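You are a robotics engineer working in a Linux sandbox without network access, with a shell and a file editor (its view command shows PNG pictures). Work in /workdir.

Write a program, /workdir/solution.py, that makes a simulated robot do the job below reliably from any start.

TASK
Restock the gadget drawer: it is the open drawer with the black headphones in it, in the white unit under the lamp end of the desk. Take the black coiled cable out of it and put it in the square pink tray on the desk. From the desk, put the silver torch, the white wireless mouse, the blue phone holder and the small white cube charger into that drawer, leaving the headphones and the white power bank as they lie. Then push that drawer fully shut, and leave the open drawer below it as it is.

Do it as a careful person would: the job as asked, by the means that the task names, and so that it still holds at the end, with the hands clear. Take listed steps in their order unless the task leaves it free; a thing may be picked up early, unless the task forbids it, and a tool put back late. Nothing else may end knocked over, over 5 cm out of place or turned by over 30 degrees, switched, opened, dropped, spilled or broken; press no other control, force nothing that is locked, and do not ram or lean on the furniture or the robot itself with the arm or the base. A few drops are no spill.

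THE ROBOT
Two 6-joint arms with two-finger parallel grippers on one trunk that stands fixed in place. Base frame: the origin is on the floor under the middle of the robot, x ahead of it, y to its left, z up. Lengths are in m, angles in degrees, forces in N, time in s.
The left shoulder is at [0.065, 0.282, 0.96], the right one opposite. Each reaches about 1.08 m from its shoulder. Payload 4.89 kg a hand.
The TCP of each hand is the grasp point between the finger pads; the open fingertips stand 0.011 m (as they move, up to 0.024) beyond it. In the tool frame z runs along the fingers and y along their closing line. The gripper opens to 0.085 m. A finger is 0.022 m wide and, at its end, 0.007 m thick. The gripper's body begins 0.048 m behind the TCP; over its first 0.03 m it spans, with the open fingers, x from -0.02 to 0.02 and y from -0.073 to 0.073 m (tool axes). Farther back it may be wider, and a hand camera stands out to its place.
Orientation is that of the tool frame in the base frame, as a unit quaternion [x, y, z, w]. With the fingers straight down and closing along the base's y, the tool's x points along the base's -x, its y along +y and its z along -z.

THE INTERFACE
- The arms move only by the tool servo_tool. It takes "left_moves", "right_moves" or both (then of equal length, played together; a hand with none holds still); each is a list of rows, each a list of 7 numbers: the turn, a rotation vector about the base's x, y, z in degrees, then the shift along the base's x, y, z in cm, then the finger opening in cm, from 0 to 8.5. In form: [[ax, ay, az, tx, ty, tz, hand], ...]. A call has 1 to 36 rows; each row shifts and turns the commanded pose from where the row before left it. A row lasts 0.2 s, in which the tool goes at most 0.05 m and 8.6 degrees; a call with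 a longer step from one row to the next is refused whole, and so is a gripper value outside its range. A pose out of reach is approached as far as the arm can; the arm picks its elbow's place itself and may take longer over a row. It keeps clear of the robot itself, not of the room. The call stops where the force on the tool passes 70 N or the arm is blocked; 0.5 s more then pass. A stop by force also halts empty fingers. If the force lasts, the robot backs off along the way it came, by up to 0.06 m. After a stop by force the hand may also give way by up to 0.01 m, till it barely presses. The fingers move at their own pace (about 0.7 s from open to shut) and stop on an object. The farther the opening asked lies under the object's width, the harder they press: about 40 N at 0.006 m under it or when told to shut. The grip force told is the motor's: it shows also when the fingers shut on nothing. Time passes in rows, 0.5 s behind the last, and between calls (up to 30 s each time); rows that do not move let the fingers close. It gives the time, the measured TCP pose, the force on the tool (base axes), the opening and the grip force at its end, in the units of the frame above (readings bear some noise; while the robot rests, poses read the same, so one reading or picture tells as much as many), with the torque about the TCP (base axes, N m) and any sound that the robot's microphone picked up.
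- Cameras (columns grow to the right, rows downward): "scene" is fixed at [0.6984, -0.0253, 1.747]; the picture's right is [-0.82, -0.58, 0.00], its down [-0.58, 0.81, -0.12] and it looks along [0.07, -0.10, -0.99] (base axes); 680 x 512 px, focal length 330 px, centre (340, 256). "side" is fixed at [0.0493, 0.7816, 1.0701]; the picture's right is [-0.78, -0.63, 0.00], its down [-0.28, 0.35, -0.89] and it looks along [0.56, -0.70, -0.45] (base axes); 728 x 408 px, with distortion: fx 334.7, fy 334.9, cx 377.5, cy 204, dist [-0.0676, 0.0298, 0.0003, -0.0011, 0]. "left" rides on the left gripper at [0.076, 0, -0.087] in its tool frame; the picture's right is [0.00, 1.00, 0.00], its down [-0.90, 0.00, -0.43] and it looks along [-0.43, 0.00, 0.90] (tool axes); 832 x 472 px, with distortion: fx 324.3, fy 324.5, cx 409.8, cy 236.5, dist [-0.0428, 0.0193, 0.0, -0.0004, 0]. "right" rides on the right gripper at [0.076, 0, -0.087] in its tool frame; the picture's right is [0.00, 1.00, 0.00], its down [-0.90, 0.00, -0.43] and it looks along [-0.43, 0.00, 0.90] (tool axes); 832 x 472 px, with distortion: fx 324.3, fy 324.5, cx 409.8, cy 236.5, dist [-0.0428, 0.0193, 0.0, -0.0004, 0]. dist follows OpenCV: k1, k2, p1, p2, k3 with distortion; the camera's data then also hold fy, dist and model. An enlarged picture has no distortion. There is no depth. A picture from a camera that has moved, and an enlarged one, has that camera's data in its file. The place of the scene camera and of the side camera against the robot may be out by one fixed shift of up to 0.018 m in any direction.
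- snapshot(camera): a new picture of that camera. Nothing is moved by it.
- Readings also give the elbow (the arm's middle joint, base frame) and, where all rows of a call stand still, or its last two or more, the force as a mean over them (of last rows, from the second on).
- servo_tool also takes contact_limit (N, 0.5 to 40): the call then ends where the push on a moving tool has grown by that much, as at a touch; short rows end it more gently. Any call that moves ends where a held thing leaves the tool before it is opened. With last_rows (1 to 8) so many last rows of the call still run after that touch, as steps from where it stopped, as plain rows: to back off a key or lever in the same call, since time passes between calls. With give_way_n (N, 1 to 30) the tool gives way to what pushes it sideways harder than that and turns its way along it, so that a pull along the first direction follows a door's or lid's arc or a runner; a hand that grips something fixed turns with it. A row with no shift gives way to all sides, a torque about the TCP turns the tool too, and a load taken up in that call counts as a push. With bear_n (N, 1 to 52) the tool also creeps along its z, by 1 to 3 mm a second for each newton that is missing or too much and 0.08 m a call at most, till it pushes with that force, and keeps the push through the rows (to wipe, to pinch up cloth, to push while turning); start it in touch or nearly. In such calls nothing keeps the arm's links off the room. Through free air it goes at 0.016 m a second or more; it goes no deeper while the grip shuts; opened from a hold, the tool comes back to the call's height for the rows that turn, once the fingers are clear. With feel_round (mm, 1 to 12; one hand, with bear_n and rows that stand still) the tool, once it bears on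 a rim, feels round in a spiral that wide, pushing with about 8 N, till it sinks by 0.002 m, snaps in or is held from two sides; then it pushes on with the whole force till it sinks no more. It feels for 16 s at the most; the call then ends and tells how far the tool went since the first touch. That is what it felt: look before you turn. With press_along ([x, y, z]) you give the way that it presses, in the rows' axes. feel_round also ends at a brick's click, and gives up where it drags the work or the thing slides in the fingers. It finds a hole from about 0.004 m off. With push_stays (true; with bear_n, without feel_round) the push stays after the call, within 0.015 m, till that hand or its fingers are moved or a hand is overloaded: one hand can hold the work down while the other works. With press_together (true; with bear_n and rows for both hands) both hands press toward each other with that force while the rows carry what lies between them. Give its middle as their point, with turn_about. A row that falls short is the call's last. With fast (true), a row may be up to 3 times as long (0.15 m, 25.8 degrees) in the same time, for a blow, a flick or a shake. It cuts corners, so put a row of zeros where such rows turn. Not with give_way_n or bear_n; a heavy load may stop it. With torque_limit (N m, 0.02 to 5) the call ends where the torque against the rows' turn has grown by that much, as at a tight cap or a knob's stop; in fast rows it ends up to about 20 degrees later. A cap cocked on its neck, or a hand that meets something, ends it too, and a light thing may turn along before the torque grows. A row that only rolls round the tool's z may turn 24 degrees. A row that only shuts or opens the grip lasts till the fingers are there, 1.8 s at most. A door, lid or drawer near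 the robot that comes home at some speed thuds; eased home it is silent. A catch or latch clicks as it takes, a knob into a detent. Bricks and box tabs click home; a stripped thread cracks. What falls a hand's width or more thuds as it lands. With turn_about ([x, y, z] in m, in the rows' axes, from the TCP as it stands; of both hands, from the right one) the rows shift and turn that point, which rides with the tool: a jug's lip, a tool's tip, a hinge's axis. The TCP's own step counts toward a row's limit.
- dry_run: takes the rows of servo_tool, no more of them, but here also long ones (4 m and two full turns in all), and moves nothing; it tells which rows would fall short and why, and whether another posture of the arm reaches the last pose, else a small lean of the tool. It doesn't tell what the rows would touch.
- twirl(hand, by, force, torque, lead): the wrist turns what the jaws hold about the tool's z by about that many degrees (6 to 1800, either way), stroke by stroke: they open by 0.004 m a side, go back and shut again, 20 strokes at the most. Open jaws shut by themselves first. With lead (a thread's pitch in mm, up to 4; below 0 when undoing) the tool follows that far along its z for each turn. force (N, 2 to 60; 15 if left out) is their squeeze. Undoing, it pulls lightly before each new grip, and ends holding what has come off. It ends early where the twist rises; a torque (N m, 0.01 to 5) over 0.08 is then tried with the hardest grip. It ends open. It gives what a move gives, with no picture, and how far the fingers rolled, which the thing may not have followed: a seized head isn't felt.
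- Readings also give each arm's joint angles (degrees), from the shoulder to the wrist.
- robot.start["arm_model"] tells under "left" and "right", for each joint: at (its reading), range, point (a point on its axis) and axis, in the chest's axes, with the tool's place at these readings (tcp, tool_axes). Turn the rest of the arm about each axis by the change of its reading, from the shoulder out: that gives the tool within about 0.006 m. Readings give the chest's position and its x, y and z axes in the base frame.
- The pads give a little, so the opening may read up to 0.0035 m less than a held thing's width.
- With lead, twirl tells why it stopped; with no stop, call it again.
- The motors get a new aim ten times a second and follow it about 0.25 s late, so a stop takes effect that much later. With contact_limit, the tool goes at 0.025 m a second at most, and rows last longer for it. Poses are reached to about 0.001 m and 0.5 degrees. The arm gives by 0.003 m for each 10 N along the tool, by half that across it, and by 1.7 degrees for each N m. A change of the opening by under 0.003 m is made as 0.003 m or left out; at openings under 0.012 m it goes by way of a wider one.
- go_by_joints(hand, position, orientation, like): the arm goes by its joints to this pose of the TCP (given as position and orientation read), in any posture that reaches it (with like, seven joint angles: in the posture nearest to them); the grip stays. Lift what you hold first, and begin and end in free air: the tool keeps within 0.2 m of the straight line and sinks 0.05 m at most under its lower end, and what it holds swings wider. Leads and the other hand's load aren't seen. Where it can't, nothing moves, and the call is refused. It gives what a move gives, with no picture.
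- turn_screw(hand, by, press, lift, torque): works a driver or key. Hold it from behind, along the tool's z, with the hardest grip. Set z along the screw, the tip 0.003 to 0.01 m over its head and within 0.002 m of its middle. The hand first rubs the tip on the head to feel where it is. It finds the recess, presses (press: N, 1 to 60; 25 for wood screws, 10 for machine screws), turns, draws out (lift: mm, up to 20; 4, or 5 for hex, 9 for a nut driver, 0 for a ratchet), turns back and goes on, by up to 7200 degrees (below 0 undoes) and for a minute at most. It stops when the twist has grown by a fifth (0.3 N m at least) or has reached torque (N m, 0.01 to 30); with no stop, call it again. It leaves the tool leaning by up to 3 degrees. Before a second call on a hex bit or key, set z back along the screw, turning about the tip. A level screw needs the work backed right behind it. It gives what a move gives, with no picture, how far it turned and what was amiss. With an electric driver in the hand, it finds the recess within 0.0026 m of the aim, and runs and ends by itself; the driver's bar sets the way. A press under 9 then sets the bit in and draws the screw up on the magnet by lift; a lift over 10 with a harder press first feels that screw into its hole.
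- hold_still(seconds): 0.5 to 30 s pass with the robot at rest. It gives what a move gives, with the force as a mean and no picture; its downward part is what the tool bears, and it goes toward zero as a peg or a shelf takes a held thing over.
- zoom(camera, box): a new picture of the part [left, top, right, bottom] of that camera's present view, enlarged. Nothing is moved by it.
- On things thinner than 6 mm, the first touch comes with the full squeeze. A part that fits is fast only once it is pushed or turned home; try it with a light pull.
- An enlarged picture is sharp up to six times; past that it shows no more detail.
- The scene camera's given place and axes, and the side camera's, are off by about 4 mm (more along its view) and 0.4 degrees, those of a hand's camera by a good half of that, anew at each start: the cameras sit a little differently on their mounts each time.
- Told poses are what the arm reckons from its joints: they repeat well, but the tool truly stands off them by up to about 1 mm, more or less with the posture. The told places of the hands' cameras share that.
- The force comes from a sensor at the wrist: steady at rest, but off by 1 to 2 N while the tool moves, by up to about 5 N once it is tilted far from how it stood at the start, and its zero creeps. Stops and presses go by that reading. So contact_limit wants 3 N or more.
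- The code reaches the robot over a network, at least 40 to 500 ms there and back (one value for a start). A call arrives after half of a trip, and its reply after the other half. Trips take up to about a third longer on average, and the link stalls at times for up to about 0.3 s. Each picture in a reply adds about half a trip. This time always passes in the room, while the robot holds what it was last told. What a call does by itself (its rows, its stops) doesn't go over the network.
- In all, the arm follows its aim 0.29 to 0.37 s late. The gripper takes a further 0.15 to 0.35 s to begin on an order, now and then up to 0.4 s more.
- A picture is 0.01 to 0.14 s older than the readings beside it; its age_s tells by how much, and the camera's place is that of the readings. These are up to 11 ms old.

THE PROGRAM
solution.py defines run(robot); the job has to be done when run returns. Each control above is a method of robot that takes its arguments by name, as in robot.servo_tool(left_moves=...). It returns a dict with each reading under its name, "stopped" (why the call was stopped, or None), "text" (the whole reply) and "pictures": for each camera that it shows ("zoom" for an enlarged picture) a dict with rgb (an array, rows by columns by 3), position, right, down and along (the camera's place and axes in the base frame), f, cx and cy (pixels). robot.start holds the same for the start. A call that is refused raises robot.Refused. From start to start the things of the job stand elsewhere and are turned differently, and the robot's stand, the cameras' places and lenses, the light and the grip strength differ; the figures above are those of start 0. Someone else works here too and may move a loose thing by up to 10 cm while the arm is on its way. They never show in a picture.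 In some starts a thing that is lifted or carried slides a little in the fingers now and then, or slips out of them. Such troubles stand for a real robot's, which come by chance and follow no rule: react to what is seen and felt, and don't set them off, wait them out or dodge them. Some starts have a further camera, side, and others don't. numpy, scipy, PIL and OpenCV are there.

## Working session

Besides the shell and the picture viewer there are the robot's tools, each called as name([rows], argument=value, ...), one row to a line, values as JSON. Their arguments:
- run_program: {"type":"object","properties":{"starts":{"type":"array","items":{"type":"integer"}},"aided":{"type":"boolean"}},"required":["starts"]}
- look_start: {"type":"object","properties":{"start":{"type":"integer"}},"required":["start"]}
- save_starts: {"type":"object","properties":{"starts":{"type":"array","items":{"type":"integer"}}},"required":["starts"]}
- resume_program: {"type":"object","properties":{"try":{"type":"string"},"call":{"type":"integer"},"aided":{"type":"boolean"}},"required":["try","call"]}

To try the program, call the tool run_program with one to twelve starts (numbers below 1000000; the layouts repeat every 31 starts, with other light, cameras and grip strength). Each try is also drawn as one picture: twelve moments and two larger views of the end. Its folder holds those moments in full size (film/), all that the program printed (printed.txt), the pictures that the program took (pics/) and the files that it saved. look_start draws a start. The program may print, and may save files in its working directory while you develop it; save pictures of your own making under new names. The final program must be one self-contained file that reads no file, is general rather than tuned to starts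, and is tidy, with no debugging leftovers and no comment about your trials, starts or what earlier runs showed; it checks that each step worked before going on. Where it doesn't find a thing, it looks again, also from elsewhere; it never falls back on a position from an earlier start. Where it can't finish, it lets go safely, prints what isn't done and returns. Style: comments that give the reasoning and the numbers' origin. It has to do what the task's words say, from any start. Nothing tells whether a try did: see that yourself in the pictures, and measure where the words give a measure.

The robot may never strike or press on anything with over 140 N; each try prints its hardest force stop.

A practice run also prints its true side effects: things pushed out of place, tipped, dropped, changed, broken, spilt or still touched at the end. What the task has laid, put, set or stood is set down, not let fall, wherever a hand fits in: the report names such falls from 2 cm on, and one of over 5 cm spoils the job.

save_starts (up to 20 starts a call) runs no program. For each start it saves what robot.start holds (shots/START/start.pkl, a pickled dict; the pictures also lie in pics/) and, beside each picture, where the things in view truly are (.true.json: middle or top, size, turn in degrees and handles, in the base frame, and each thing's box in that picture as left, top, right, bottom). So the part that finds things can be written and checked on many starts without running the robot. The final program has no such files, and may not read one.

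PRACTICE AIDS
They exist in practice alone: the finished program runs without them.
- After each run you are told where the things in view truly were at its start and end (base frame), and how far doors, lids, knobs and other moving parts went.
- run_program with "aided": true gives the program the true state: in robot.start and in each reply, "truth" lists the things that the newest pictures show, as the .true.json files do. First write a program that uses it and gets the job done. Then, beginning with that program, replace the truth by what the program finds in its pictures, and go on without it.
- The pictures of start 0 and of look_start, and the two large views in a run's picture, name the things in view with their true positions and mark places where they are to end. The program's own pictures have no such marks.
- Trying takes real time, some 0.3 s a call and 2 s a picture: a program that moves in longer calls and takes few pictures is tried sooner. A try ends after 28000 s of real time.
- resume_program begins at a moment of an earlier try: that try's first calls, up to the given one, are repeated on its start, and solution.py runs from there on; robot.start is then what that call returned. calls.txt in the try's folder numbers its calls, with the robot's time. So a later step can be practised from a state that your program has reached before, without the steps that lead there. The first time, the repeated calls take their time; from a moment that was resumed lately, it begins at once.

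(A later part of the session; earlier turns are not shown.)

```bash
cd /workdir; cat dev/p3_plan.py
```

```text
# ----------------------------------------------------------------------------------------------
# Planning: how to take a thing, where to lay it, and the way between. Costs share one scale, on
# which 1 is a slight drawback: a lean of 25 degrees, 8 mm of clearance, 4 cm off a slot.
# ----------------------------------------------------------------------------------------------
HOVER = 0.12                  # from here the hand's camera sees all of the thing under it
TIP_GAP = 0.0025              # left under the fingertips: just over the error of heights and poses
LEAST_ROOM = 0.002            # one cell of the height map
CLUTTER_HEIGHT = 0.022        # taken for pens, notes and whatever else lies on the desk
RELEASE = 0.012               # the fingers open by this much to let go: 6 mm clear on each side
SPARES = (0.024, 0.017, 0.011)            # opening over a thing's width, by the room beside it
PITCHES = np.arange(-35, 36, 7)           # leaning farther, the hand's camera nears the surface
DRAG = 10.0                   # cost of dragging a thing first: that of a tight and rolled grasp
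ABOVE = 0.055                 # a load comes straight down from here, just over the tallest gadget


class Room:
    """What the pictures have shown so far."""

    def __init__(self):
        self.drawer = None    # the drawer's frame
        self.desk = None      # the same axes, at the desk's edge
        self.poses = {}
        self.set_down = set()     # things that a hand set down where they lie
        self.clutter = np.zeros(HeightMap.SHAPE, bool)            # all other things on the desk

    def surface(self, z):
        """The frame of the desk or of the drawer, and the ranges in it where things can lie."""
        if z < DESK_Z:
            return self.drawer, (0.025, to_local(self.drawer, self.desk)[0]), (-0.135, 0.135)
        return self.desk, (-0.01, 0.35), (-0.95, 0.19)       # as far as the arms reach

    def floor_at(self, pose):
        """The height of what lies under a pose: drawer floor, desk or tray floor."""
        if pose[2] < DESK_Z:
            return DRAWER_Z
        in_tray = TRAY in self.poses and (abs(to_local(self.poses[TRAY], pose)) < TRAY_HALF).all()
        return DESK_Z + TRAY_FLOOR * in_tray

    def heights(self, without=None, clutter=True):
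        world = HeightMap()
        if clutter:
            world.add_mask(self.clutter, DESK_Z + CLUTTER_HEIGHT)
        world.add(self.desk, rectangle(0, 1, -2, 2), DESK_Z)
        world.add(self.drawer, rectangle(0, FRONT_THICK, -FRONT_HALF, FRONT_HALF), FRONT_Z)
        for side in (-1, 1):
            world.add(self.drawer, rectangle(0, 1, side * INNER_HALF, side * OUTER_HALF), WALL_Z)
        for name, pose in self.poses.items():
            thing = THINGS[name]
            if name == TRAY and without != TRAY:
                inner = thing.outline - np.sign(thing.outline) * TRAY_WALL
                world.add(pose, np.vstack([thing.outline, thing.outline[:1], inner, inner[:1]]),
                          pose[2] + thing.height)
            elif name != without:
                world.add(pose, thing.outline, pose[2] + thing.height)
        return world

    def is_home(self, name):
        """Whether the thing was last seen lying wholly on the floor of its place."""
        pose = self.poses.get(name)
        if pose is None:
            return False
        outline = to_world(pose, THINGS[name].outline)
        if name == CABLE:
            return (TRAY in self.poses and DESK_Z <= pose[2] < DESK_Z + 2 * TRAY_FLOOR
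                    and (abs(to_local(self.poses[TRAY], outline)) < TRAY_HALF).all())
        x, y = to_local(self.drawer, outline).T
        return pose[2] < DRAWER_Z + 0.005 and x.min() > 0 and abs(y).max() < OUTER_HALF


def tightness(room):
    """Cost of little clearance: none from 12 mm on, well over what the cameras may be out by."""
    return np.where(room < LEAST_ROOM, np.inf, (np.maximum(0, 0.012 - room) / 0.004) ** 2)


@dataclass
class Grasp:
    name: str
    pose: np.ndarray          # of the thing when the hand has this stance
    stance: np.ndarray
    width: float
    opening: float
    cost: float
    drag_to: np.ndarray = None            # set if the fingertips only rest on top, to drag it there

    @property
    def level(self):
        """The stance without its roll: the pads stand the thing square between them."""
        return self.stance * [1, 1, 1, 1, 1, 0]

    def stances_for(self, poses):
        """The stances that bring the held thing to these poses."""
        poses = np.asarray(poses, float)
        stances = np.tile(self.level, poses.shape[:-1] + (1,))
        stances[..., :2] = to_world(poses, to_local(self.pose, self.stance))
        stances[..., 2:4] += poses[..., 2:4] - self.pose[2:4]
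        return stances

    def pose_at(self, stance):
        """Where the held thing is when the hand has another stance."""
        pose = self.pose + (stance - self.stance)[..., :4]
        pose[..., :2] = stance[..., :2] - turned(to_local(self.pose, self.stance), pose[..., 3])
        return pose

    @property
    def load(self):
        """The thing's outline in the tool frame, as high as the fingertips."""
        outline = to_world(self.pose, along_outline(THINGS[self.name].outline, 0.008))
        points = at_height(outline, self.pose[2] + TIP_GAP)
        return (points - self.stance[:3]) @ tool_axes(self.level)


def grasps(arm, name, pose, world, each=3):
    """The best few ways to take the thing by each hold and from each side, cheapest first.

    The fingertips go as low as they can, which gives the pads the most of the thing to hold.
    """
    thing, found = THINGS[name], []
    rolls = np.arange(-thing.most_roll, thing.most_roll + 1, 7)
    for hold, flip in itertools.product(thing.holds, (0, 180)):
        angles = grid([pose[3] + hold.turn + flip], PITCHES, rolls)
        point = np.r_[to_world(pose, hold.point[:2]), pose[2] + hold.point[2]]
        aims = np.c_[np.tile(point, (len(angles), 1)), angles]
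        up = tool_axes(aims)[:, 2]
        options = []
        for spare in SPARES:
            opening = min(hold.width + spare, WIDE_OPEN)
            tips = np.vstack([hand_balls(opening), hand_balls(hold.width)])[:, :3]
            lowest = hold.point[2] + (up @ tips.T).min(1)
            stances = backed(aims, (lowest - TIP_GAP) / up[:, 2])
            way_in = [backed(stances, by) for by in (0, 0.015, 0.03, HOVER)]
            cost, room = arm.room(world, np.stack(way_in + [raised(stances, 0.04)]), opening)
            room[0] = np.minimum(room[0], 2 * arm.room(world, stances, hold.width)[1])
            cost = (cost.max(0) + tightness(room.min(0)) + tightness(spare / 2) + hold.cost
                    + (angles[:, 1] / 25) ** 2 + (3 * angles[:, 2] / max(thing.most_roll, 1)) ** 2)
            options.append((cost, stances, np.full(len(cost), opening)))
        cost, stances, opening = map(np.concatenate, zip(*options))
        pitches = set()
        for k in np.argsort(cost)[:np.isfinite(cost).sum()]:
            # Other pitches matter later, in reaching the place where the thing is laid.
            if all(abs(stances[k, 4] - pitch) > 10 for pitch in pitches) and len(pitches) < each:
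                pitches.add(stances[k, 4])
                found.append(Grasp(name, pose, stances[k], hold.width, opening[k], cost[k]))
    return sorted(found, key=lambda grasp: grasp.cost)


def takings(arm, name, poses, world):
    """A quick cost of taking the thing at each of many poses, by its best hold and without roll."""
    hold = THINGS[name].holds[0]
    points = at_height(to_world(poses, hold.point[:2]),
                       poses[:, 2] + tip_reach(hold.width) + TIP_GAP)
    cost = np.full(len(poses), np.inf)
    for flip, pitch in itertools.product((0, 180), PITCHES[1::2]):
        leaning = np.tile([pitch, 0], (len(poses), 1))
        stances = np.c_[points, poses[:, 3] + hold.turn + flip, leaning]
        posture, room = arm.room(world, stances, min(hold.width + SPARES[0], WIDE_OPEN))
        cost = np.minimum(cost, posture + tightness(room) + (pitch / 25) ** 2)
    return cost


def drags(arm, name, pose, room, world):
    """Ways to draw a boxed-in thing straight out to where the fingers fit round it."""
    thing, perch = THINGS[name], THINGS[name].perch
    shifts = np.vstack([circle(0, 0, length, 24) for length in (0, 0.02, 0.035, 0.05, 0.07, 0.1)])
    ways = pose + np.linspace(0, 1, 21)[:, None, None] * np.c_[shifts, 0 * shifts]
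    # It may lie against what boxes it in, so its outline is taken 3 mm smaller.
    outline = along_outline(thing.outline - 0.003 * np.sign(thing.outline), 0.004)
    swept = at_height(to_world(ways[..., None, :], outline), pose[2] + TRAY_FLOOR / 2)
    inward = to_local(room.surface(pose[2])[0], ways[-1])[:, 0]
    taking = takings(arm, name, ways[-1], world)
    # Nothing else is pushed along, the desk's edge comes no nearer, and there is a clear gain.
    useful = ((world.clearance(swept) > 0).all((0, 2)) & (inward >= min(inward[0], 0.06))
              & (taking < min(taking[0], DRAG) - 2))
    ways, cost = ways[::4, useful], (DRAG + taking + np.linalg.norm(shifts, axis=1) / 0.03)[useful]
    point = np.r_[to_world(pose, perch.point[:2]), pose[2] + perch.point[2]]
    found = []
    for flip, pitch in itertools.product((0, 180), PITCHES[1::2]):
        stance = backed(np.r_[point, pose[3] + flip, pitch, 0], tip_reach(perch.width))
        drag = Grasp(name, pose, stance, perch.width, perch.width, 0.0)
        posture, space = arm.room(world, drag.stances_for(ways), perch.width, headroom=0.0)
        way_in = arm.room(world, backed(stance, HOVER)[None], WIDE_OPEN)
        total = (cost + posture.max(0) + tightness(space.min(0)) + (pitch / 15) ** 2
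                 + way_in[0] + tightness(way_in[1]))
        if np.isfinite(total).any():
            drag.cost, drag.drag_to = total.min(), ways[-1, total.argmin()]
            found.append(drag)
    return found


def lookouts(arms, pose, world):
    """For each arm that reaches, the stance for a close picture of a place; the easier first."""
    angles = grid(np.arange(0, 360, 30), PITCHES, [0])
    stances = backed(np.c_[np.tile(pose[:3] + [0, 0, 0.025], (len(angles), 1)), angles], HOVER)
    awkward = (angles[:, 1] / 25) ** 2 + abs(wrap(angles[:, 0])) / 180
    costs = np.array([cost + tightness(room - 0.015) + awkward
                      for cost, room in (arm.room(world, stances, WIDE_OPEN) for arm in arms)])
    return [(arms[k], stances[costs[k].argmin()])
            for k in np.argsort(costs.min(1)) if np.isfinite(costs[k]).any()]


def free_poses(name, frame, local, world, cost, most=1200):
    """Of poses given in a frame, those where the thing has room, with their costs."""
    poses = np.c_[to_world(frame, local[:, :2]), np.full(len(local), frame[2]),
                  local[:, 2] + frame[3]]
    outline = along_outline(THINGS[name].outline, 0.008)
    points, z = np.vstack([outline, outline[::3] / 2]), frame[2] + TRAY_FLOOR / 2

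    def least_room(some):
        return world.clearance(at_height(to_world(some[:, None], points), z)).min(1)

    room = in_parts(least_room, poses)
    cost = cost + tightness(room) - 20 * np.minimum(room, 0.025)
    best = np.argsort(cost)[:min(most, np.isfinite(cost).sum())]
    return poses[best], cost[best]


def home_poses(name, room, world):
    """Where the thing can lie in the tray or the drawer."""
    if name == CABLE:
        steps = np.arange(-0.02, 0.0201, 0.002)
        local = grid(steps, steps, np.arange(0, 360, 6.0))
        tray = room.poses[TRAY] + [0, 0, TRAY_FLOOR, 0]
        return free_poses(name, tray, local, world, 0.0)
    # Lying along the drawer's travel, the torch cannot roll when the drawer is pushed.
    local = grid(np.arange(0.04, 0.32, 0.006), np.arange(-0.12, 0.121, 0.006), [0, 90, 180, 270])
    cost = (np.linalg.norm(local[:, :2] - THINGS[name].slot, axis=1) / 0.04
            + (local[:, 2] % 180 > 0) * {TORCH: 5.0, MOUSE: 1.0}.get(name, 0.0))
    return free_poses(name, room.drawer, local, world, cost)


def relay_poses(name, room, world, giver, taker):
    """Free places on the desk where one arm can lay the thing and the other can take it."""
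    local = grid(np.arange(0.03, 0.26, 0.01), np.arange(-0.55, 0.1, 0.01), np.arange(0, 360, 20.0))
    outline = turned(THINGS[name].outline, local[:, 2:])
    local = local[local[:, 0] + outline[..., 0].min(1) > 0.012]          # all of it on the desk
    places = to_world(room.desk, local[:, :2])
    reach = np.max([np.linalg.norm(places - arm.shoulder[:2], axis=1) for arm in (giver, taker)], 0)
    # Best well within the reach of both, and not so near the edge that a slip would go over it.
    cost = np.maximum(0, reach - 0.85) / 0.04 + np.maximum(0, 0.08 - local[:, 0]) / 0.03
    poses, cost = free_poses(name, room.desk, local, world, cost, 600)
    cost = cost + takings(taker, name, poses, world)
    best = np.argsort(cost)[:np.isfinite(cost).sum()]
    return poses[best], cost[best]


def placings(arm, grasp, targets, world):
    """Cost of laying the held thing at each of the target poses."""
    poses, cost = targets
    stances = grasp.stances_for(poses)
    posture, room = arm.room(world, np.stack([stances, raised(stances, 0.07)]),
                             grasp.width + RELEASE)
    return cost + posture.max(0) + tightness(room.min(0))


def routes(arm, room, start, goal, levels):
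    """Ways from one stance to another, the lowest first: up, across and down.

    The hand leaves and enters the drawer in a shaft far enough out for the wrist to pass the
    desk's edge, and crosses the edge over the drawer, so a load is never over the floor.
    """
    start, goal = arm.unwound(start), arm.unwound(goal)
    over_walls = FRONT_Z + 0.09           # room for a load under the fingertips

    def at(stance, z, xy=None):
        return np.r_[stance[:2] if xy is None else xy, z, stance[3:]]

    low = [stance[2] < DESK_Z for stance in (start, goal)]
    if all(low):
        yield [start, goal]
        for z in (DRAWER_Z + 0.09, DRAWER_Z + 0.13, DRAWER_Z + 0.17, over_walls):
            yield [start, at(start, max(start[2], z)), at(goal, max(goal[2], z)), goal]
    for level, out in itertools.product(levels, (None, 0.21, 0.16, 0.12)[:1 + 3 * any(low)]):
        legs = []
        for stance, is_low in zip((start, goal), low):
            if is_low:
                shaft = stance[:2] if out is None else to_world(room.desk, [-out, 0.03])
                z = max(stance[2], over_walls)
                legs.append([stance, at(stance, z), at(stance, z, shaft), at(stance, level, shaft)])
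            else:
                rise = max(0.0, level - stance[2])
                legs.append([stance, backed(stance, rise / -tool_axes(stance)[2, 2])])
        a, b = legs[0][-1], legs[1][-1]
        middle = (a + b) / 2
        x, y = to_local(room.desk, middle)
        passes = [(max(x, 0.1), y), (x, y), (min(x, 0.06), y), (x + 0.06, y)]
        if any(low):
            y = to_local(room.desk, b if low[0] else a)[1]
            passes = [(x, np.clip(y, -side, side))
                      for x, side in [(0.06, 0.06), (0.1, 0.06), (0.03, 0.08), (0.0, 0.09)]]
        # Upright, a hand can turn where a leaning one lacks the reach.
        for leaning, place in itertools.product((1, 0), passes):
            via = np.r_[to_world(room.desk, place), middle[2:4], middle[4:] * leaning]
            yield legs[0] + [via] + legs[1][::-1]


def sampled(path, spacing):
    """Stances along a path. A degree counts as the 2.5 mm that it moves the gripper's body."""
    stances = [path[0]]
    for a, b in zip(path, path[1:]):
        count = 1 + int((np.linalg.norm(b[:3] - a[:3]) + np.abs(b - a)[3:].sum() / 400) / spacing)
        stances += list(np.linspace(a, b, count + 1)[1:])
    return np.array(stances[1:])


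def is_clear(arm, world, path, opening, load=None):
    """Whether all of a path is in reach, with 15 mm round the hand once it is on its way."""
    stances = sampled(path, 0.015)
    cost, room = arm.room(world, stances, opening, load, headroom=0.015)
    # Straight over its ends the way is as free as the ends are, and those are checked apart.
    at_ends = np.any([(np.linalg.norm(stances[:, :2] - end[:2], axis=1) < 0.02)
                      & (abs(stances[:, 3:] - end[3:]).sum(1) < 6) & (stances[:, 2] < end[2] + 0.15)
                      for end in (path[0], path[-1])], 0)
    # A hand may stand just outside the model's cautious limits, and still has to get away.
    setting_out = np.linalg.norm(stances[:, :3] - path[0][:3], axis=1) < 0.02
    return (setting_out | np.isfinite(cost) & (at_ends | (room > 0.015))).all()


def hazard(room, world, path, load):
    """Cost of a way for a load that may slip: its height, and its length over things or floor."""
    stances = sampled(path, 0.015)
    stances = stances[stances[:, 2] > DESK_Z]
    if not len(stances):
        return 0.0
    points = stances[:, None, :3] + load @ np.swapaxes(tool_axes(stances), -1, -2)
    over_things = (world.clearance(at_height(points[..., :2], DESK_Z + 0.005)) < 0.008).any(1)
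    x, y = to_local(room.desk, stances).T
    over_floor = (x < 0.03) & (abs(y) > 0.11)
    return 0.1 * over_things.sum() + 0.4 * over_floor.sum() + 30 * (stances[:, 2].max() - DESK_Z)


def route(arm, room, world, start, goal, held=None, accept=lambda path: True):
    """The first clear way. A load is carried low, and where it can be over the bare desk.

    At the levels tried, a load passes over the pens, the tray and the gadgets in turn, and an
    empty hand over the gadgets, the mug and the bottle.
    """
    opening, load = (held.width, held.load) if held else (arm.opening, None)
    paths = routes(arm, room, start, goal, (0.79, 0.815, 0.85, 0.92, 1.02)[0 if held else 2:])
    if held:
        paths = sorted(paths, key=lambda path: hazard(room, world, path, load))
    return next((path for path in paths
                 if is_clear(arm, world, path, opening, load) and accept(path)), None)


def transfers(arm, name, pose, targets, world):
    """(cost, grasp, target) for moving a thing with one arm, cheapest first."""
    found = []
    for grasp in grasps(arm, name, pose, world):
        # A hand that has come to look keeps its stance unless another is clearly better.
        turn = abs(arm.unwound(grasp.stance) - arm.stance)[3:].sum()
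        cost = grasp.cost + min(turn / 30, 1.5)
        if not len(targets[0]) or found and cost + targets[1][0] > min(found)[0] + 3:
            continue
        costs = cost + placings(arm, grasp, targets, world)
        if np.isfinite(costs.min()):
            found.append((costs.min(), len(found), grasp, targets[0][costs.argmin()]))
    return [(cost, grasp, target) for cost, _, grasp, target in sorted(found)]


def lifted(arm, grasp, world):
    """The stance just after the pick: up, and a little away from whatever the thing lay against."""
    shifts = np.vstack([[0, 0], circle(0, 0, 0.006, 8)])
    stances = raised(grasp.stance, 0.006) + np.c_[shifts, np.zeros((len(shifts), 4))]
    cost, room = arm.room(world, stances, grasp.width, grasp.load)
    return stances[np.argmin(cost - 1000 * np.minimum(room, 0.006))]
```

```bash
cd /workdir; ls runs | tail -20; ls runs/027* | head -30; cat dev/sum3.py
```

```text
027_start107
027_start108
027_start109
027_start110
027_start111
027_start112
027_start113
027_start114
027_start115
027_start116
028_start0
028_start1
028_start11
028_start2
028_start3
028_start4
028_start5
028_start6
028_start8
028_start9
runs/027_start105:
calls.txt
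film
film.png
log.pkl
pics
printed.txt
servo.txt
solution.py
trace.txt

runs/027_start106:
calls.txt
film
film.png
log.pkl
pics
printed.txt
servo.txt
solution.py
trace.txt

runs/027_start107:
calls.txt
film
film.png
log.pkl
pics
printed.txt
servo.txt
import sys,glob,re,numpy as np
for r in sorted(glob.glob(f'/workdir/runs/{sys.argv[1]}*')):
    try: T=open(r+'/trace.txt').read().split('\n')
    except: print(r,'no trace'); continue
    out=[]
    for l in T:
        m=re.search(r'err \[(.*)\]',l); e=np.array(m.group(1).split(),float) if m else np.zeros(4)
        odd=('REJECTED' in l or 'False' in l or l.startswith(('Trouble','Giving','Not')) or 'refresh' in l and abs(e).max()>4 or (abs(e)>[4.5,4.5,2,6]).any() and ' mug ' not in l
             or l.startswith('   [') and 'thud' not in l or 'thud' in l and not re.search(r', 0\.3[56]\d*\]',l))
        m=re.search(r'early (\S+)',l)
        if m and abs(float(m.group(1)))>.011: odd=True
        m=re.search(r' w (\S+) cost (\S+) gripw (\S+)',l)
        if m and (abs(float(m.group(1))-float(m.group(3)))>.0035 or float(m.group(2))>6): odd=True
        if ' approach ' in l and 'DRAG' not in l: odd=False
        if 'DRAG' in l: odd=True
        if odd: out.append('   '+re.sub(r'\s+',' ',l)[:150])
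    print(r.split('/')[-1],T[-2:][0][:60]); print('\n'.join(out)) if out else 0
```

```bash
cd /workdir; cat dev/p1_core.py
```

```text
"""Restocks the gadget drawer: the cable to the tray, four gadgets to the drawer, the drawer shut.

Only the hands' cameras are used: they are always there, and close up they place a thing to a
millimetre or two. Things are found by fitting their outlines and markings to the pictures, and
every move is planned against a height map of what has been seen. A thing is looked at again just
before the grasp and after it is set down; fingers and loads come down by touch. Only the left arm
reaches into the drawer, so the right arm passes things on by way of the desk.

Lengths are in metres, angles in degrees, forces in newtons.
"""
import itertools
from dataclasses import dataclass, field

import cv2
import numpy as np
from scipy.spatial.transform import Rotation

# ----------------------------------------------------------------------------------------------
# The furniture's own sizes, as measured on it. Where it stands is found in the pictures.
# The drawer's frame has its origin in the middle of the front's outer face, x into the unit.
# ----------------------------------------------------------------------------------------------
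DESK_Z = 0.734
DRAWER_Z = 0.287              # the drawer's floor
WALL_Z = 0.412                # top of its side walls
FRONT_Z = 0.430               # top of its front, beside the grip notch
FRONT_THICK = 0.016
INNER_HALF, OUTER_HALF, FRONT_HALF = 0.145, 0.157, 0.159
OVERHANG = 0.012              # of the desk's edge over the fronts of shut drawers
TRAY_HALF = np.array([0.075, 0.065])
TRAY_HEIGHT, TRAY_WALL, TRAY_FLOOR = 0.030, 0.004, 0.004

WIDE_OPEN = 0.085             # the grippers' largest opening
MOST_ROWS = 36                # in one call of servo_tool
STRIDE = 0.045                # of a row in free air: just under the 0.05 that a row may go


class Stuck(Exception):
    """A step cannot be done from the present state."""


class Lost(Stuck):
    """A thing is seen nowhere."""


# ----------------------------------------------------------------------------------------------
# Geometry. A pose is (x, y, z of the surface under the thing, yaw); a stance of a hand is
# (x, y, z, yaw, pitch, roll) with zero angles for fingers down and the camera on the robot's
# side. Pitch turns about the closing line, so it keeps both pads flat on an upright side.
# ----------------------------------------------------------------------------------------------
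FINGERS_DOWN = np.diag([-1.0, 1.0, -1.0])


def wrap(angle, period=360.0):
    return (angle + period / 2) % period - period / 2


def turned(xy, yaw):
    c, s = np.cos(np.radians(yaw)), np.sin(np.radians(yaw))
    xy = np.asarray(xy, float)
    return np.stack([c * xy[..., 0] - s * xy[..., 1], s * xy[..., 0] + c * xy[..., 1]], -1)


def to_world(pose, xy):
    pose = np.asarray(pose, float)
    return pose[..., :2] + turned(xy, pose[..., 3])


def to_local(pose, xy):
    return turned(np.asarray(xy, float)[..., :2] - pose[:2], -pose[3])


def at_height(xy, z):
    xy = np.asarray(xy, float)
    return np.concatenate([xy, np.broadcast_to(z, xy.shape[:-1])[..., None]], -1)


def rectangle(x0, x1, y0, y1):
    return np.array([[x0, y0], [x1, y0], [x1, y1], [x0, y1]], float)


def circle(x, y, radius, count=16):
    return np.array([x, y]) + turned([radius, 0.0], np.arange(count) * 360.0 / count)


def along_outline(corners, spacing):
    """Evenly spaced points round a polygon."""
    closed = np.vstack([corners, corners[:1]])
    length = np.r_[0, np.cumsum(np.linalg.norm(np.diff(closed, axis=0), axis=1))]
    at = np.linspace(0, length[-1], max(8, int(length[-1] / spacing)), endpoint=False)
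    return np.stack([np.interp(at, length, column) for column in closed.T], -1)


def grid(*ranges):
    return np.stack(np.meshgrid(*ranges, indexing="ij"), -1).reshape(-1, len(ranges))


def in_parts(function, rows, most=1500):
    """Applies a function to a long array part by part, which keeps its work small in memory."""
    return np.concatenate([function(part) for part in np.array_split(rows, 1 + len(rows) // most)])


def tool_axes(stance):
    angles = np.asarray(stance, float)[..., 3:] * [1, -1, 1]
    matrices = Rotation.from_euler("ZYX", angles.reshape(-1, 3), degrees=True).as_matrix()
    return (matrices @ FINGERS_DOWN).reshape(angles.shape[:-1] + (3, 3))


def raised(stance, by):
    return stance + np.array([0, 0, by, 0, 0, 0])


def backed(stance, by):
    """The stance drawn back along the fingers."""
    stance = np.array(stance, float)
    stance[..., :3] -= np.asarray(by)[..., None] * tool_axes(stance)[..., 2]
    return stance


def tip_reach(opening):
    """How far the fingertips stand beyond the TCP: 11 mm when open, 24 mm when shut."""
    return np.interp(opening, [0, 0.035, 0.06, 0.085], [0.024, 0.023, 0.019, 0.011])


def hand_balls(opening):
    """The hand's outer shape as rows of x, y, z, radius in the tool frame.

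    Finger, body and camera have the sizes of the robot's data; the links between finger and body,
    which swing out with the opening, are measured on the hand.
    """
    tip, half = tip_reach(opening), opening / 2
    link_y, link_z = 0.061 + 0.15 * opening, -0.058 - 0.25 * opening
    balls = []
    for side in (-1, 1):
        # Across a fingertip the points lie too close for the tray's thin wall to pass between.
        for out, back in [(0, 0), (0.0035, 0), (0.007, 0), (0.010, 0.006), (0.013, 0.006)]:
            balls += [[x, side * (half + out), tip - back, 0] for x in (-0.011, 0.0, 0.011)]
        for x in (-0.017, 0.0, 0.017):
            balls += [[x, side * (half + 0.032), tip - 0.043, 0], [x, side * link_y, link_z, 0]]
        # The camera stands out on one side of the gripper, a socket on the other.
        balls += [[x, side * 0.015, z, 0] for x, z in
                  [(0.066, -0.095), (0.089, -0.083), (0.101, -0.104), (-0.053, -0.084),
                   (0.02, -0.048), (-0.02, -0.048), (0.04, -0.078), (-0.04, -0.078)]]
    balls += [[0, 0, z, 0.04] for z in (-0.118, -0.15, -0.18, -0.21, -0.25, -0.28)]
    return np.array(balls)


# ----------------------------------------------------------------------------------------------
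# The things, as measured on them. Outlines are in each thing's own frame, x along its length.
# A hold's cost grows with its distance from the thing's middle, where it hangs most steadily.
# The slots share out the drawer's front half with room for the fingers between the things; where
# a slot is taken, the nearest free place is used.
# ----------------------------------------------------------------------------------------------
@dataclass
class Hold:
    """One way to take a thing: the point between the pads and the hand's yaw on the thing."""
    point: tuple
    turn: float
    width: float
    cost: float = 0.0


@dataclass
class Thing:
    title: str
    outline: np.ndarray
    height: float
    holds: list = field(default_factory=list)
    slot: tuple = None        # where it is best laid, along the drawer, in the drawer's frame
    most_roll: float = 0.0    # of the hand, with the upper fingertip still low on its side
    perch: Hold = None        # where the fingertips rest to drag it: off its keys, astride its top


COIL_X, COIL_OUTER, COIL_INNER = -0.020, 0.0355, 0.0255          # the cable's middle and radii
CABLE, TORCH, MOUSE, HOLDER, CHARGER = "cable", "torch", "mouse", "holder", "charger"
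TRAY, HEADPHONES, POWER_BANK, MUG, BOTTLE = "tray", "headphones", "power bank", "mug", "bottle"
GADGETS = (TORCH, MOUSE, HOLDER, CHARGER)
BYSTANDERS = (HEADPHONES, POWER_BANK, MUG, BOTTLE)       # only to be kept clear of


def mirrored(half_outline):
    """A whole outline, anticlockwise, from its left half listed from back to front."""
    half_outline = np.array(half_outline, float)
    return np.vstack([half_outline * [1, -1], half_outline[::-1]])


THINGS = {
    # The coil is pinched by its wall, one finger inside: that needs little room in a corner.
    CABLE: Thing("black coiled cable",
                 np.vstack([circle(COIL_X, 0, COIL_OUTER + 0.002)[2:-1],
                            [[0.067, -0.018], [0.067, 0.019]]]), 0.014,
                 [Hold((*(turned([0.030, 0], at) + [COIL_X, 0]), 0.008), at + 90, 0.013,
                       0.3 * abs(at) / 90 + 0.5 * (abs(at) == 60))
                  for at in (60, 90, 120, 150, 180, -150, -120, -90, -60)]),
    TORCH: Thing("silver torch",
                 mirrored([[-0.084, 0.015], [0.022, 0.015], [0.048, 0.022], [0.084, 0.022]]), 0.044,
                 [Hold((0, 0, 0.022), 0, 0.030), Hold((-0.015, 0, 0.022), 0, 0.030, 1.5),
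                  Hold((-0.035, 0, 0.022), 0, 0.030, 6.0)],
                 (0.125, 0.066), 21, Hold((-0.020, 0, 0.028), 0, 0.020)),
    MOUSE: Thing("white wireless mouse",
                 mirrored([[-0.053, 0.010], [-0.042, 0.024], [-0.020, 0.032], [0.036, 0.029],
                           [0.053, 0.017]]), 0.035,
                 [Hold((x, 0, 0.015), 0, 0.060, cost) for x, cost in [(-0.004, 0), (0.010, 2),
                                                                      (0.024, 5), (-0.018, 4)]],
                 (0.238, 0.0), 14, Hold((-0.016, 0, 0.031), 0, 0.030)),
    HOLDER: Thing("blue phone holder",
                  mirrored([[-0.0295, 0.009], [-0.017, 0.023], [0.017, 0.023], [0.0295, 0.009]]),
                  0.023,
                  [Hold((0, 0, 0.012), 0, 0.046), Hold((0, 0, 0.012), 90, 0.059, 0.6)],
                  (0.125, 0.004), 14, Hold((0, 0, 0.023), 0, 0.016)),
    CHARGER: Thing("small white cube charger",
                   mirrored([[-0.0225, 0.007], [-0.0075, 0.014], [0.0225, 0.014]]), 0.026,
                   [Hold((0.0075, 0, 0.013), 0, 0.028), Hold((0, 0, 0.013), 90, 0.045, 2.5)],
                   (0.235, -0.075), 14, Hold((0.0075, 0, 0.026), 0, 0.012)),
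    TRAY: Thing("pink tray", rectangle(-1, 1, -1, 1) * TRAY_HALF, TRAY_HEIGHT),
    HEADPHONES: Thing("black headphones",
                      mirrored([[0.0, 0.0], [0.0, 0.048], [-0.092, 0.048], [-0.092, 0.083],
                                [0.04, 0.083], [0.092, 0.03]]), 0.075),
    POWER_BANK: Thing("white power bank", rectangle(-0.070, 0.070, -0.034, 0.034), 0.017),
    MUG: Thing("mug", circle(0, 0, 0.048), 0.097),
    BOTTLE: Thing("bottle", circle(0, 0, 0.040), 0.217),
}


# ----------------------------------------------------------------------------------------------
# Free space
# ----------------------------------------------------------------------------------------------
class HeightMap:
    """The room as seen from above: every cell is solid up to its height.

    Whatever is clear at one height is then clear above it too, so a hand that fits at the
    bottom of a vertical move fits all the way.
    """
    CELL = 0.002
    ORIGIN = np.array([0.1, -0.9])        # with the shape, all that the arms reach of the room
    SHAPE = (650, 800)

    def __init__(self):
        self.height = np.full(self.SHAPE, DRAWER_Z, np.float32)      # no hand goes any lower
        self.levels = self.distances = None

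    def cells(self, xy):
        index = np.rint((xy[..., :2] - self.ORIGIN) / self.CELL).astype(int)
        return tuple(np.clip(index[..., k], 0, self.SHAPE[k] - 1) for k in (0, 1))

    def add_mask(self, mask, top):
        self.height[mask] = np.maximum(self.height[mask], top)

    def add(self, pose, outline, top):
        corners = (to_world(pose, outline) - self.ORIGIN)[:, ::-1] / self.CELL
        mask = np.zeros(self.SHAPE, np.uint8)
        cv2.fillPoly(mask, [np.rint(corners * 16).astype(np.int32)], 1, shift=4)
        self.add_mask(mask > 0, top)

    def clearance(self, points):
        """Sideways distance from each point to the nearest solid that reaches its height."""
        if self.levels is None:
            self.levels = np.unique(self.height)
            # In half cells, as bytes; the last layer is for points over everything.
            self.distances = np.full((len(self.levels) + 1, *self.SHAPE), 255, np.uint8)
            for layer, level in zip(self.distances, self.levels):
                free = (self.height < level).astype(np.uint8)
                cells = cv2.distanceTransform(free, cv2.DIST_L2, 5)
                layer[:] = cv2.convertScaleAbs(cells.clip(0, 200), alpha=2)
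        level = np.searchsorted(self.levels, points[..., 2])
        return self.distances[(level, *self.cells(points))] * (self.CELL / 2)


# ----------------------------------------------------------------------------------------------
# One arm: its reach, and how it is moved
# ----------------------------------------------------------------------------------------------
class Arm:
    """The lengths of its links are taken from the model that the robot gives of itself."""

    def __init__(self, name, link):
        self.name, self.link = name, link
        self.opening = WIDE_OPEN
        model = link.robot.start["arm_model"][name]
        point, axis = np.array(model["point"]), np.array(model["axis"])
        across = axis[1]

        def in_plane(a, b):
            return np.linalg.norm(np.cross(a - b, across))

        self.shoulder = point[0] + link.robot.start["chest position"]
        self.upper, self.fore = in_plane(point[3], point[1]), in_plane(point[4], point[3])
        self.offset = (point[6] - point[0]) @ across
        self.wrist = abs((point[6] - point[5]) @ axis[5])
        self.tool = abs((np.array(model["tcp"]) - point[5]) @ axis[6])

    def reading(self, key):
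        return self.link.state[f"{self.name}_{key}"]

    @property
    def stance(self):
        axes = Rotation.from_quat(self.reading("orientation")).as_matrix()
        angles = Rotation.from_matrix(axes @ FINGERS_DOWN).as_euler("ZYX", degrees=True)
        return self.unwound(np.r_[self.reading("position"), angles * [1, -1, 1]])

    def posture(self, stances):
        """Solves the arm, elbow up as it starts, for an array of stances.

        Returns a cost that grows toward the end of its reach (infinite beyond it or a joint's
        range), balls round its wrist and forearm, and its heading.
        """
        axes = tool_axes(stances)
        fingers = axes[..., 2]
        centre = stances[..., :3] - self.tool * fingers
        x, y, _ = np.moveaxis(centre - self.shoulder, -1, 0)
        heading = np.arctan2(y, x) - np.arcsin(np.clip(self.offset / np.hypot(x, y), -1, 1))
        out = np.stack([np.cos(heading), np.sin(heading), 0 * heading], -1)
        across = np.cross([0, 0, 1], out)
        link = np.cross(fingers, across)
        link /= np.linalg.norm(link, axis=-1, keepdims=True)
        knuckle = centre - self.wrist * link
        wrist = knuckle - self.offset * across
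        radial, rise = ((wrist - self.shoulder) * out).sum(-1), wrist[..., 2] - self.shoulder[2]
        cos_bend = ((radial ** 2 + rise ** 2 - self.upper ** 2 - self.fore ** 2)
                    / (2 * self.upper * self.fore))
        bend = np.arccos(np.clip(cos_bend, -1, 1))
        lift = np.arctan2(radial, rise) - np.arctan2(self.fore * np.sin(bend),
                                                     self.upper + self.fore * np.cos(bend))
        elbow = self.shoulder + self.upper * (np.sin(lift)[..., None] * out
                                              + np.cos(lift)[..., None] * [0, 0, 1])
        flex = lift + bend + np.arctan2(link[..., 2], (link * out).sum(-1))
        spin = np.arccos(np.clip(-(axes[..., 0] * link).sum(-1), -1, 1))
        lift, bend, flex, spin = np.degrees([lift, bend, flex, spin])
        balls = np.stack([(centre + knuckle) / 2, knuckle, (knuckle + wrist) / 2, wrist,
                          0.75 * wrist + 0.25 * elbow, (wrist + elbow) / 2, elbow], -2)
        # The limits keep some degrees off the ends of the joints' ranges, and the wrist off the
        # plate that the arms stand on.
        at_plate = ((balls[..., 0] < np.interp(balls[..., 2], [0.64, 0.70], [0.16, 0.235]))
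                    & (abs(balls[..., 2] - 0.78) < 0.135))
        fits = ((bend > 11) & (bend < 158) & (lift < 109) & (flex < 255) & (spin < 168)
                & ~at_plate[..., :4].any(-1))
        cost = (np.maximum(0, 32 - bend) / 10) ** 2 + (np.maximum(0, spin - 100) / 60) ** 2
        return np.where(fits, cost, np.inf), balls, np.degrees(heading)

    def unwound(self, stance):
        """The same stance with the yaw that the last joint reaches without passing its stop."""
        heading = self.posture(stance)[2]
        stance = stance.copy()
        stance[..., 3] = heading + wrap(stance[..., 3] - heading)
        return stance

    def within_reach(self, stance):
        """The stance, drawn toward the shoulder if the arm would be at full stretch."""
        inward = np.r_[self.shoulder[:2] - stance[:2], np.zeros(4)]
        stances = stance + np.linspace(0, 0.15, 16)[:, None] * inward
        return stances[np.argmax(self.posture(stances)[0] < 1.5)]

    def room(self, world, stances, opening, load=None, headroom=0.002):
        """Cost of the postures, and the least clearance of hand, wrist and load in each."""
        cost, links, _ = self.posture(stances)
        room = np.zeros(cost.shape)
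        fits = np.isfinite(cost)
        balls = hand_balls(opening)
        if load is not None:
            balls = np.vstack([balls, np.c_[load, np.zeros(len(load))]])
        chosen = stances[fits]
        points = chosen[:, None, :3] + balls[:, :3] @ np.swapaxes(tool_axes(chosen), -1, -2)
        points = np.concatenate([points, links[fits]], 1)
        radius = np.r_[balls[:, 3], np.full(links.shape[-2], 0.06)]      # over the links' girth
        points[..., 2] -= radius + headroom
        room[fits] = (world.clearance(points) - radius).min(-1, initial=1.0)
        return cost, room

    def rows(self, path, step):
        """Rows for servo_tool through the stances of a path, easing in and out of each leg.

        A row goes one step at most, and turns by 8 of the 8.6 degrees that it may.
        """
        stances = [path[0]]
        for a, b in zip(path, path[1:]):
            size = max(np.linalg.norm(b[:3] - a[:3]) / step, np.abs(b[3:] - a[3:]).sum() / 8.0)
            if size > 0.02:
                easing = [0.4] if size > 1.5 else []
                count = max(1, int(np.ceil(size - 2 * sum(easing))))
                share = np.cumsum(easing + [1.0] * count + easing)
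                stances += [a + (b - a) * part for part in share / share[-1]]
        stances = np.array(stances if len(stances) > 1 else stances * 2)
        axes = tool_axes(stances)
        turns = Rotation.from_matrix(axes[1:] @ np.swapaxes(axes[:-1], 1, 2))
        return np.c_[turns.as_rotvec(degrees=True), np.diff(stances[:, :3], axis=0) * 100,
                     np.full(len(turns), self.opening * 100)].tolist()

    def can_follow(self, path):
        """Asks the robot itself, which knows its own body better than the model above."""
        rows = self.rows(path, STRIDE)
        if len(rows) > MOST_ROWS:
            rows = self.merged(rows, int(np.ceil(len(rows) / MOST_ROWS)))
        reply = self.link.robot.dry_run(**{f"{self.name}_moves": rows})
        return "fall short" not in reply["text"]

    @staticmethod
    def merged(rows, count):
        """Every so many rows as one: a dry run takes long rows, but no more of them."""
        result = []
        for first in range(0, len(rows), count):
            part = np.array(rows[first:first + count])
            turn = Rotation.identity()
            for row in part:
                turn = Rotation.from_rotvec(row[:3], degrees=True) * turn
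            result.append([*turn.as_rotvec(degrees=True), *part[:, 3:6].sum(0), part[-1, 6]])
        return np.array(result).tolist()

    def follow(self, path, step=STRIDE, **options):
        """Moves through the stances. False if the robot stopped or fell short on the way."""
        rows = self.rows([self.stance] + [self.unwound(stance) for stance in path], step)
        for first in range(0, len(rows), MOST_ROWS):
            moves = {f"{self.name}_moves": rows[first:first + MOST_ROWS]}
            reply = self.link.servo(**moves, **options)
            if reply["stopped"] or "out of reach" in reply["text"]:
                return False
        return True

    def set_opening(self, opening):
        self.opening = float(np.clip(opening, 0, WIDE_OPEN))
        self.link.servo(**{f"{self.name}_moves": [[0, 0, 0, 0, 0, 0, self.opening * 100]]})

    def grips(self):
        """Whether the fingers press on something. Shut, they also press on each other."""
        return self.reading("gripper_force") > 2 and self.reading("gripper_width") > 0.003


class Link:
    """The robot, with its latest readings."""

    def __init__(self, robot):
        self.robot, self.state = robot, robot.start

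    def servo(self, **arguments):
        self.state = self.robot.servo_tool(**arguments)
        return self.state
```

```bash
cd /workdir; cat runs/027_start114/printed.txt; echo ----; for r in runs/028_start0 runs/028_start3; do cat $r/printed.txt | tail -30; echo ---; done; cat dev/drop.py; cat dev/t24.py
```

```text
Trouble: the white wireless mouse slipped out of the fingers
Trouble: the white wireless mouse was not found
Trouble: the white wireless mouse was not found
Not done: the white wireless mouse is not in the drawer; the drawer is not shut
----
Trouble: the white wireless mouse slipped out of the fingers
Trouble: the white wireless mouse was not found
Trouble: the small white cube charger slipped out of the fingers
Trouble: the white wireless mouse was not found
Not done: the white wireless mouse is not in the drawer; the drawer is not shut
---
Trouble: the white wireless mouse slipped out of the fingers
Trouble: the white wireless mouse was not found
Trouble: the blue phone holder slipped out of the fingers
Trouble: the small white cube charger slipped out of the fingers
Trouble: the white wireless mouse was not found
Not done: the white wireless mouse is not in the drawer; the drawer is not shut
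---


# ---- dev only: let things fall on purpose on the way into the drawer, to practise the recovery
_move0 = Job.move; _dropped = {}
def _move(self, arm, path, held=None, step=STRIDE):
    if held and held.name in _DROP and len(path) > 2 and arm.stance[2] > DESK_Z > path[-1][2] and held.name not in _dropped:
        rng = _dropped.setdefault('rng', np.random.default_rng(int(self.link.robot.start['pictures']['left']['rgb'].sum())))
        _dropped[held.name] = True
        if rng.random() < _CHANCE:
            S = sampled([arm.stance] + [arm.unwound(p) for p in path], 0.004)
            ok = np.flatnonzero((to_local(self.room.desk, S)[:, 0] < -0.02) & (S[:, 2] > 0.6))
            k = ok[int(rng.random() ** 1.5 * len(ok))]
            ends = [int(np.argmin(np.linalg.norm((S - arm.unwound(p))[:, :3], axis=1))) for p in path]
            arm.follow([p for p, e in zip(path, ends) if e < k] + [S[k]], step)
            arm.set_opening(held.width + 0.015)
            print('  DROP', held.name, to_local(self.room.desk, S[k]).round(3), S[k][2].round(3))
            self.check_grip(arm, held)
    return _move0(self, arm, path, held, step)
Job.move = _move
exec(open('/workdir/dev/vt.py').read())
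SOLE=both_sides(grid([-.036,-.018,0,.018,.036],[.004,.016],[.033]))
P=[Rim(loop(MOUSE_BASE),[(0,.033)],"edge",1,.005),Rim(loop(MOUSE_BASE),[(0.001,.026),(0.001,.04)],"edge",1,.005),Rim(loop(MOUSE_BASE),[(0.002,.033)],"edge",1,.005),Rim(loop(MOUSE_BASE),[(0,.033)],"warmer",1,.005),Rim(loop(MOUSE_BASE),[(0,.033)],"brighter",1,.005)]+[Marks(SOLE,c,1) for c in('busy','seam','dark','tint','rose')]+[Marks(dots_round(MOUSE_BASE,.005,.033),'busy',1)]
print('edge0 edgeS edge2 warmer brighter | busy seam dark tint rose | rimbusy'); ims=[]
for r in [r for r in RUNS if r[:3]=='028' or r=='027_start114']:
    k=0
    for l in ds.looks(r):
        t=l['truth'].get(_N[MOUSE])
        if l['kind']!='survey_drawer' or not t or t['tilt']<140 or k>1: continue
        k+=1; p=np.r_[t['centre'][:2],DRAWER_Z,t['yaw']]; sh=sheet_at(view(l),p,.1)
        R=[refined([q],[sh],p,.055) for q in P[:3]]; f=R[1][0]
        print(r[9:],t['tilt'],l['stance'][2].round(2),np.array([x[1] for x in R]+[likeness([q],[sh],f)[0] for q in P[3:]]).round(2),'err',((f-p)*[1e3,1e3,0,1]).round(0), sh.rgb[95:105,95:105].mean((0,1)).round(3))
        ims.append(cv2.resize(draw(sh,[P[1]],f,k=2),None,fx=.5,fy=.5,interpolation=cv2.INTER_AREA))
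tile(ims,6,'/workdir/v/a.png')
```

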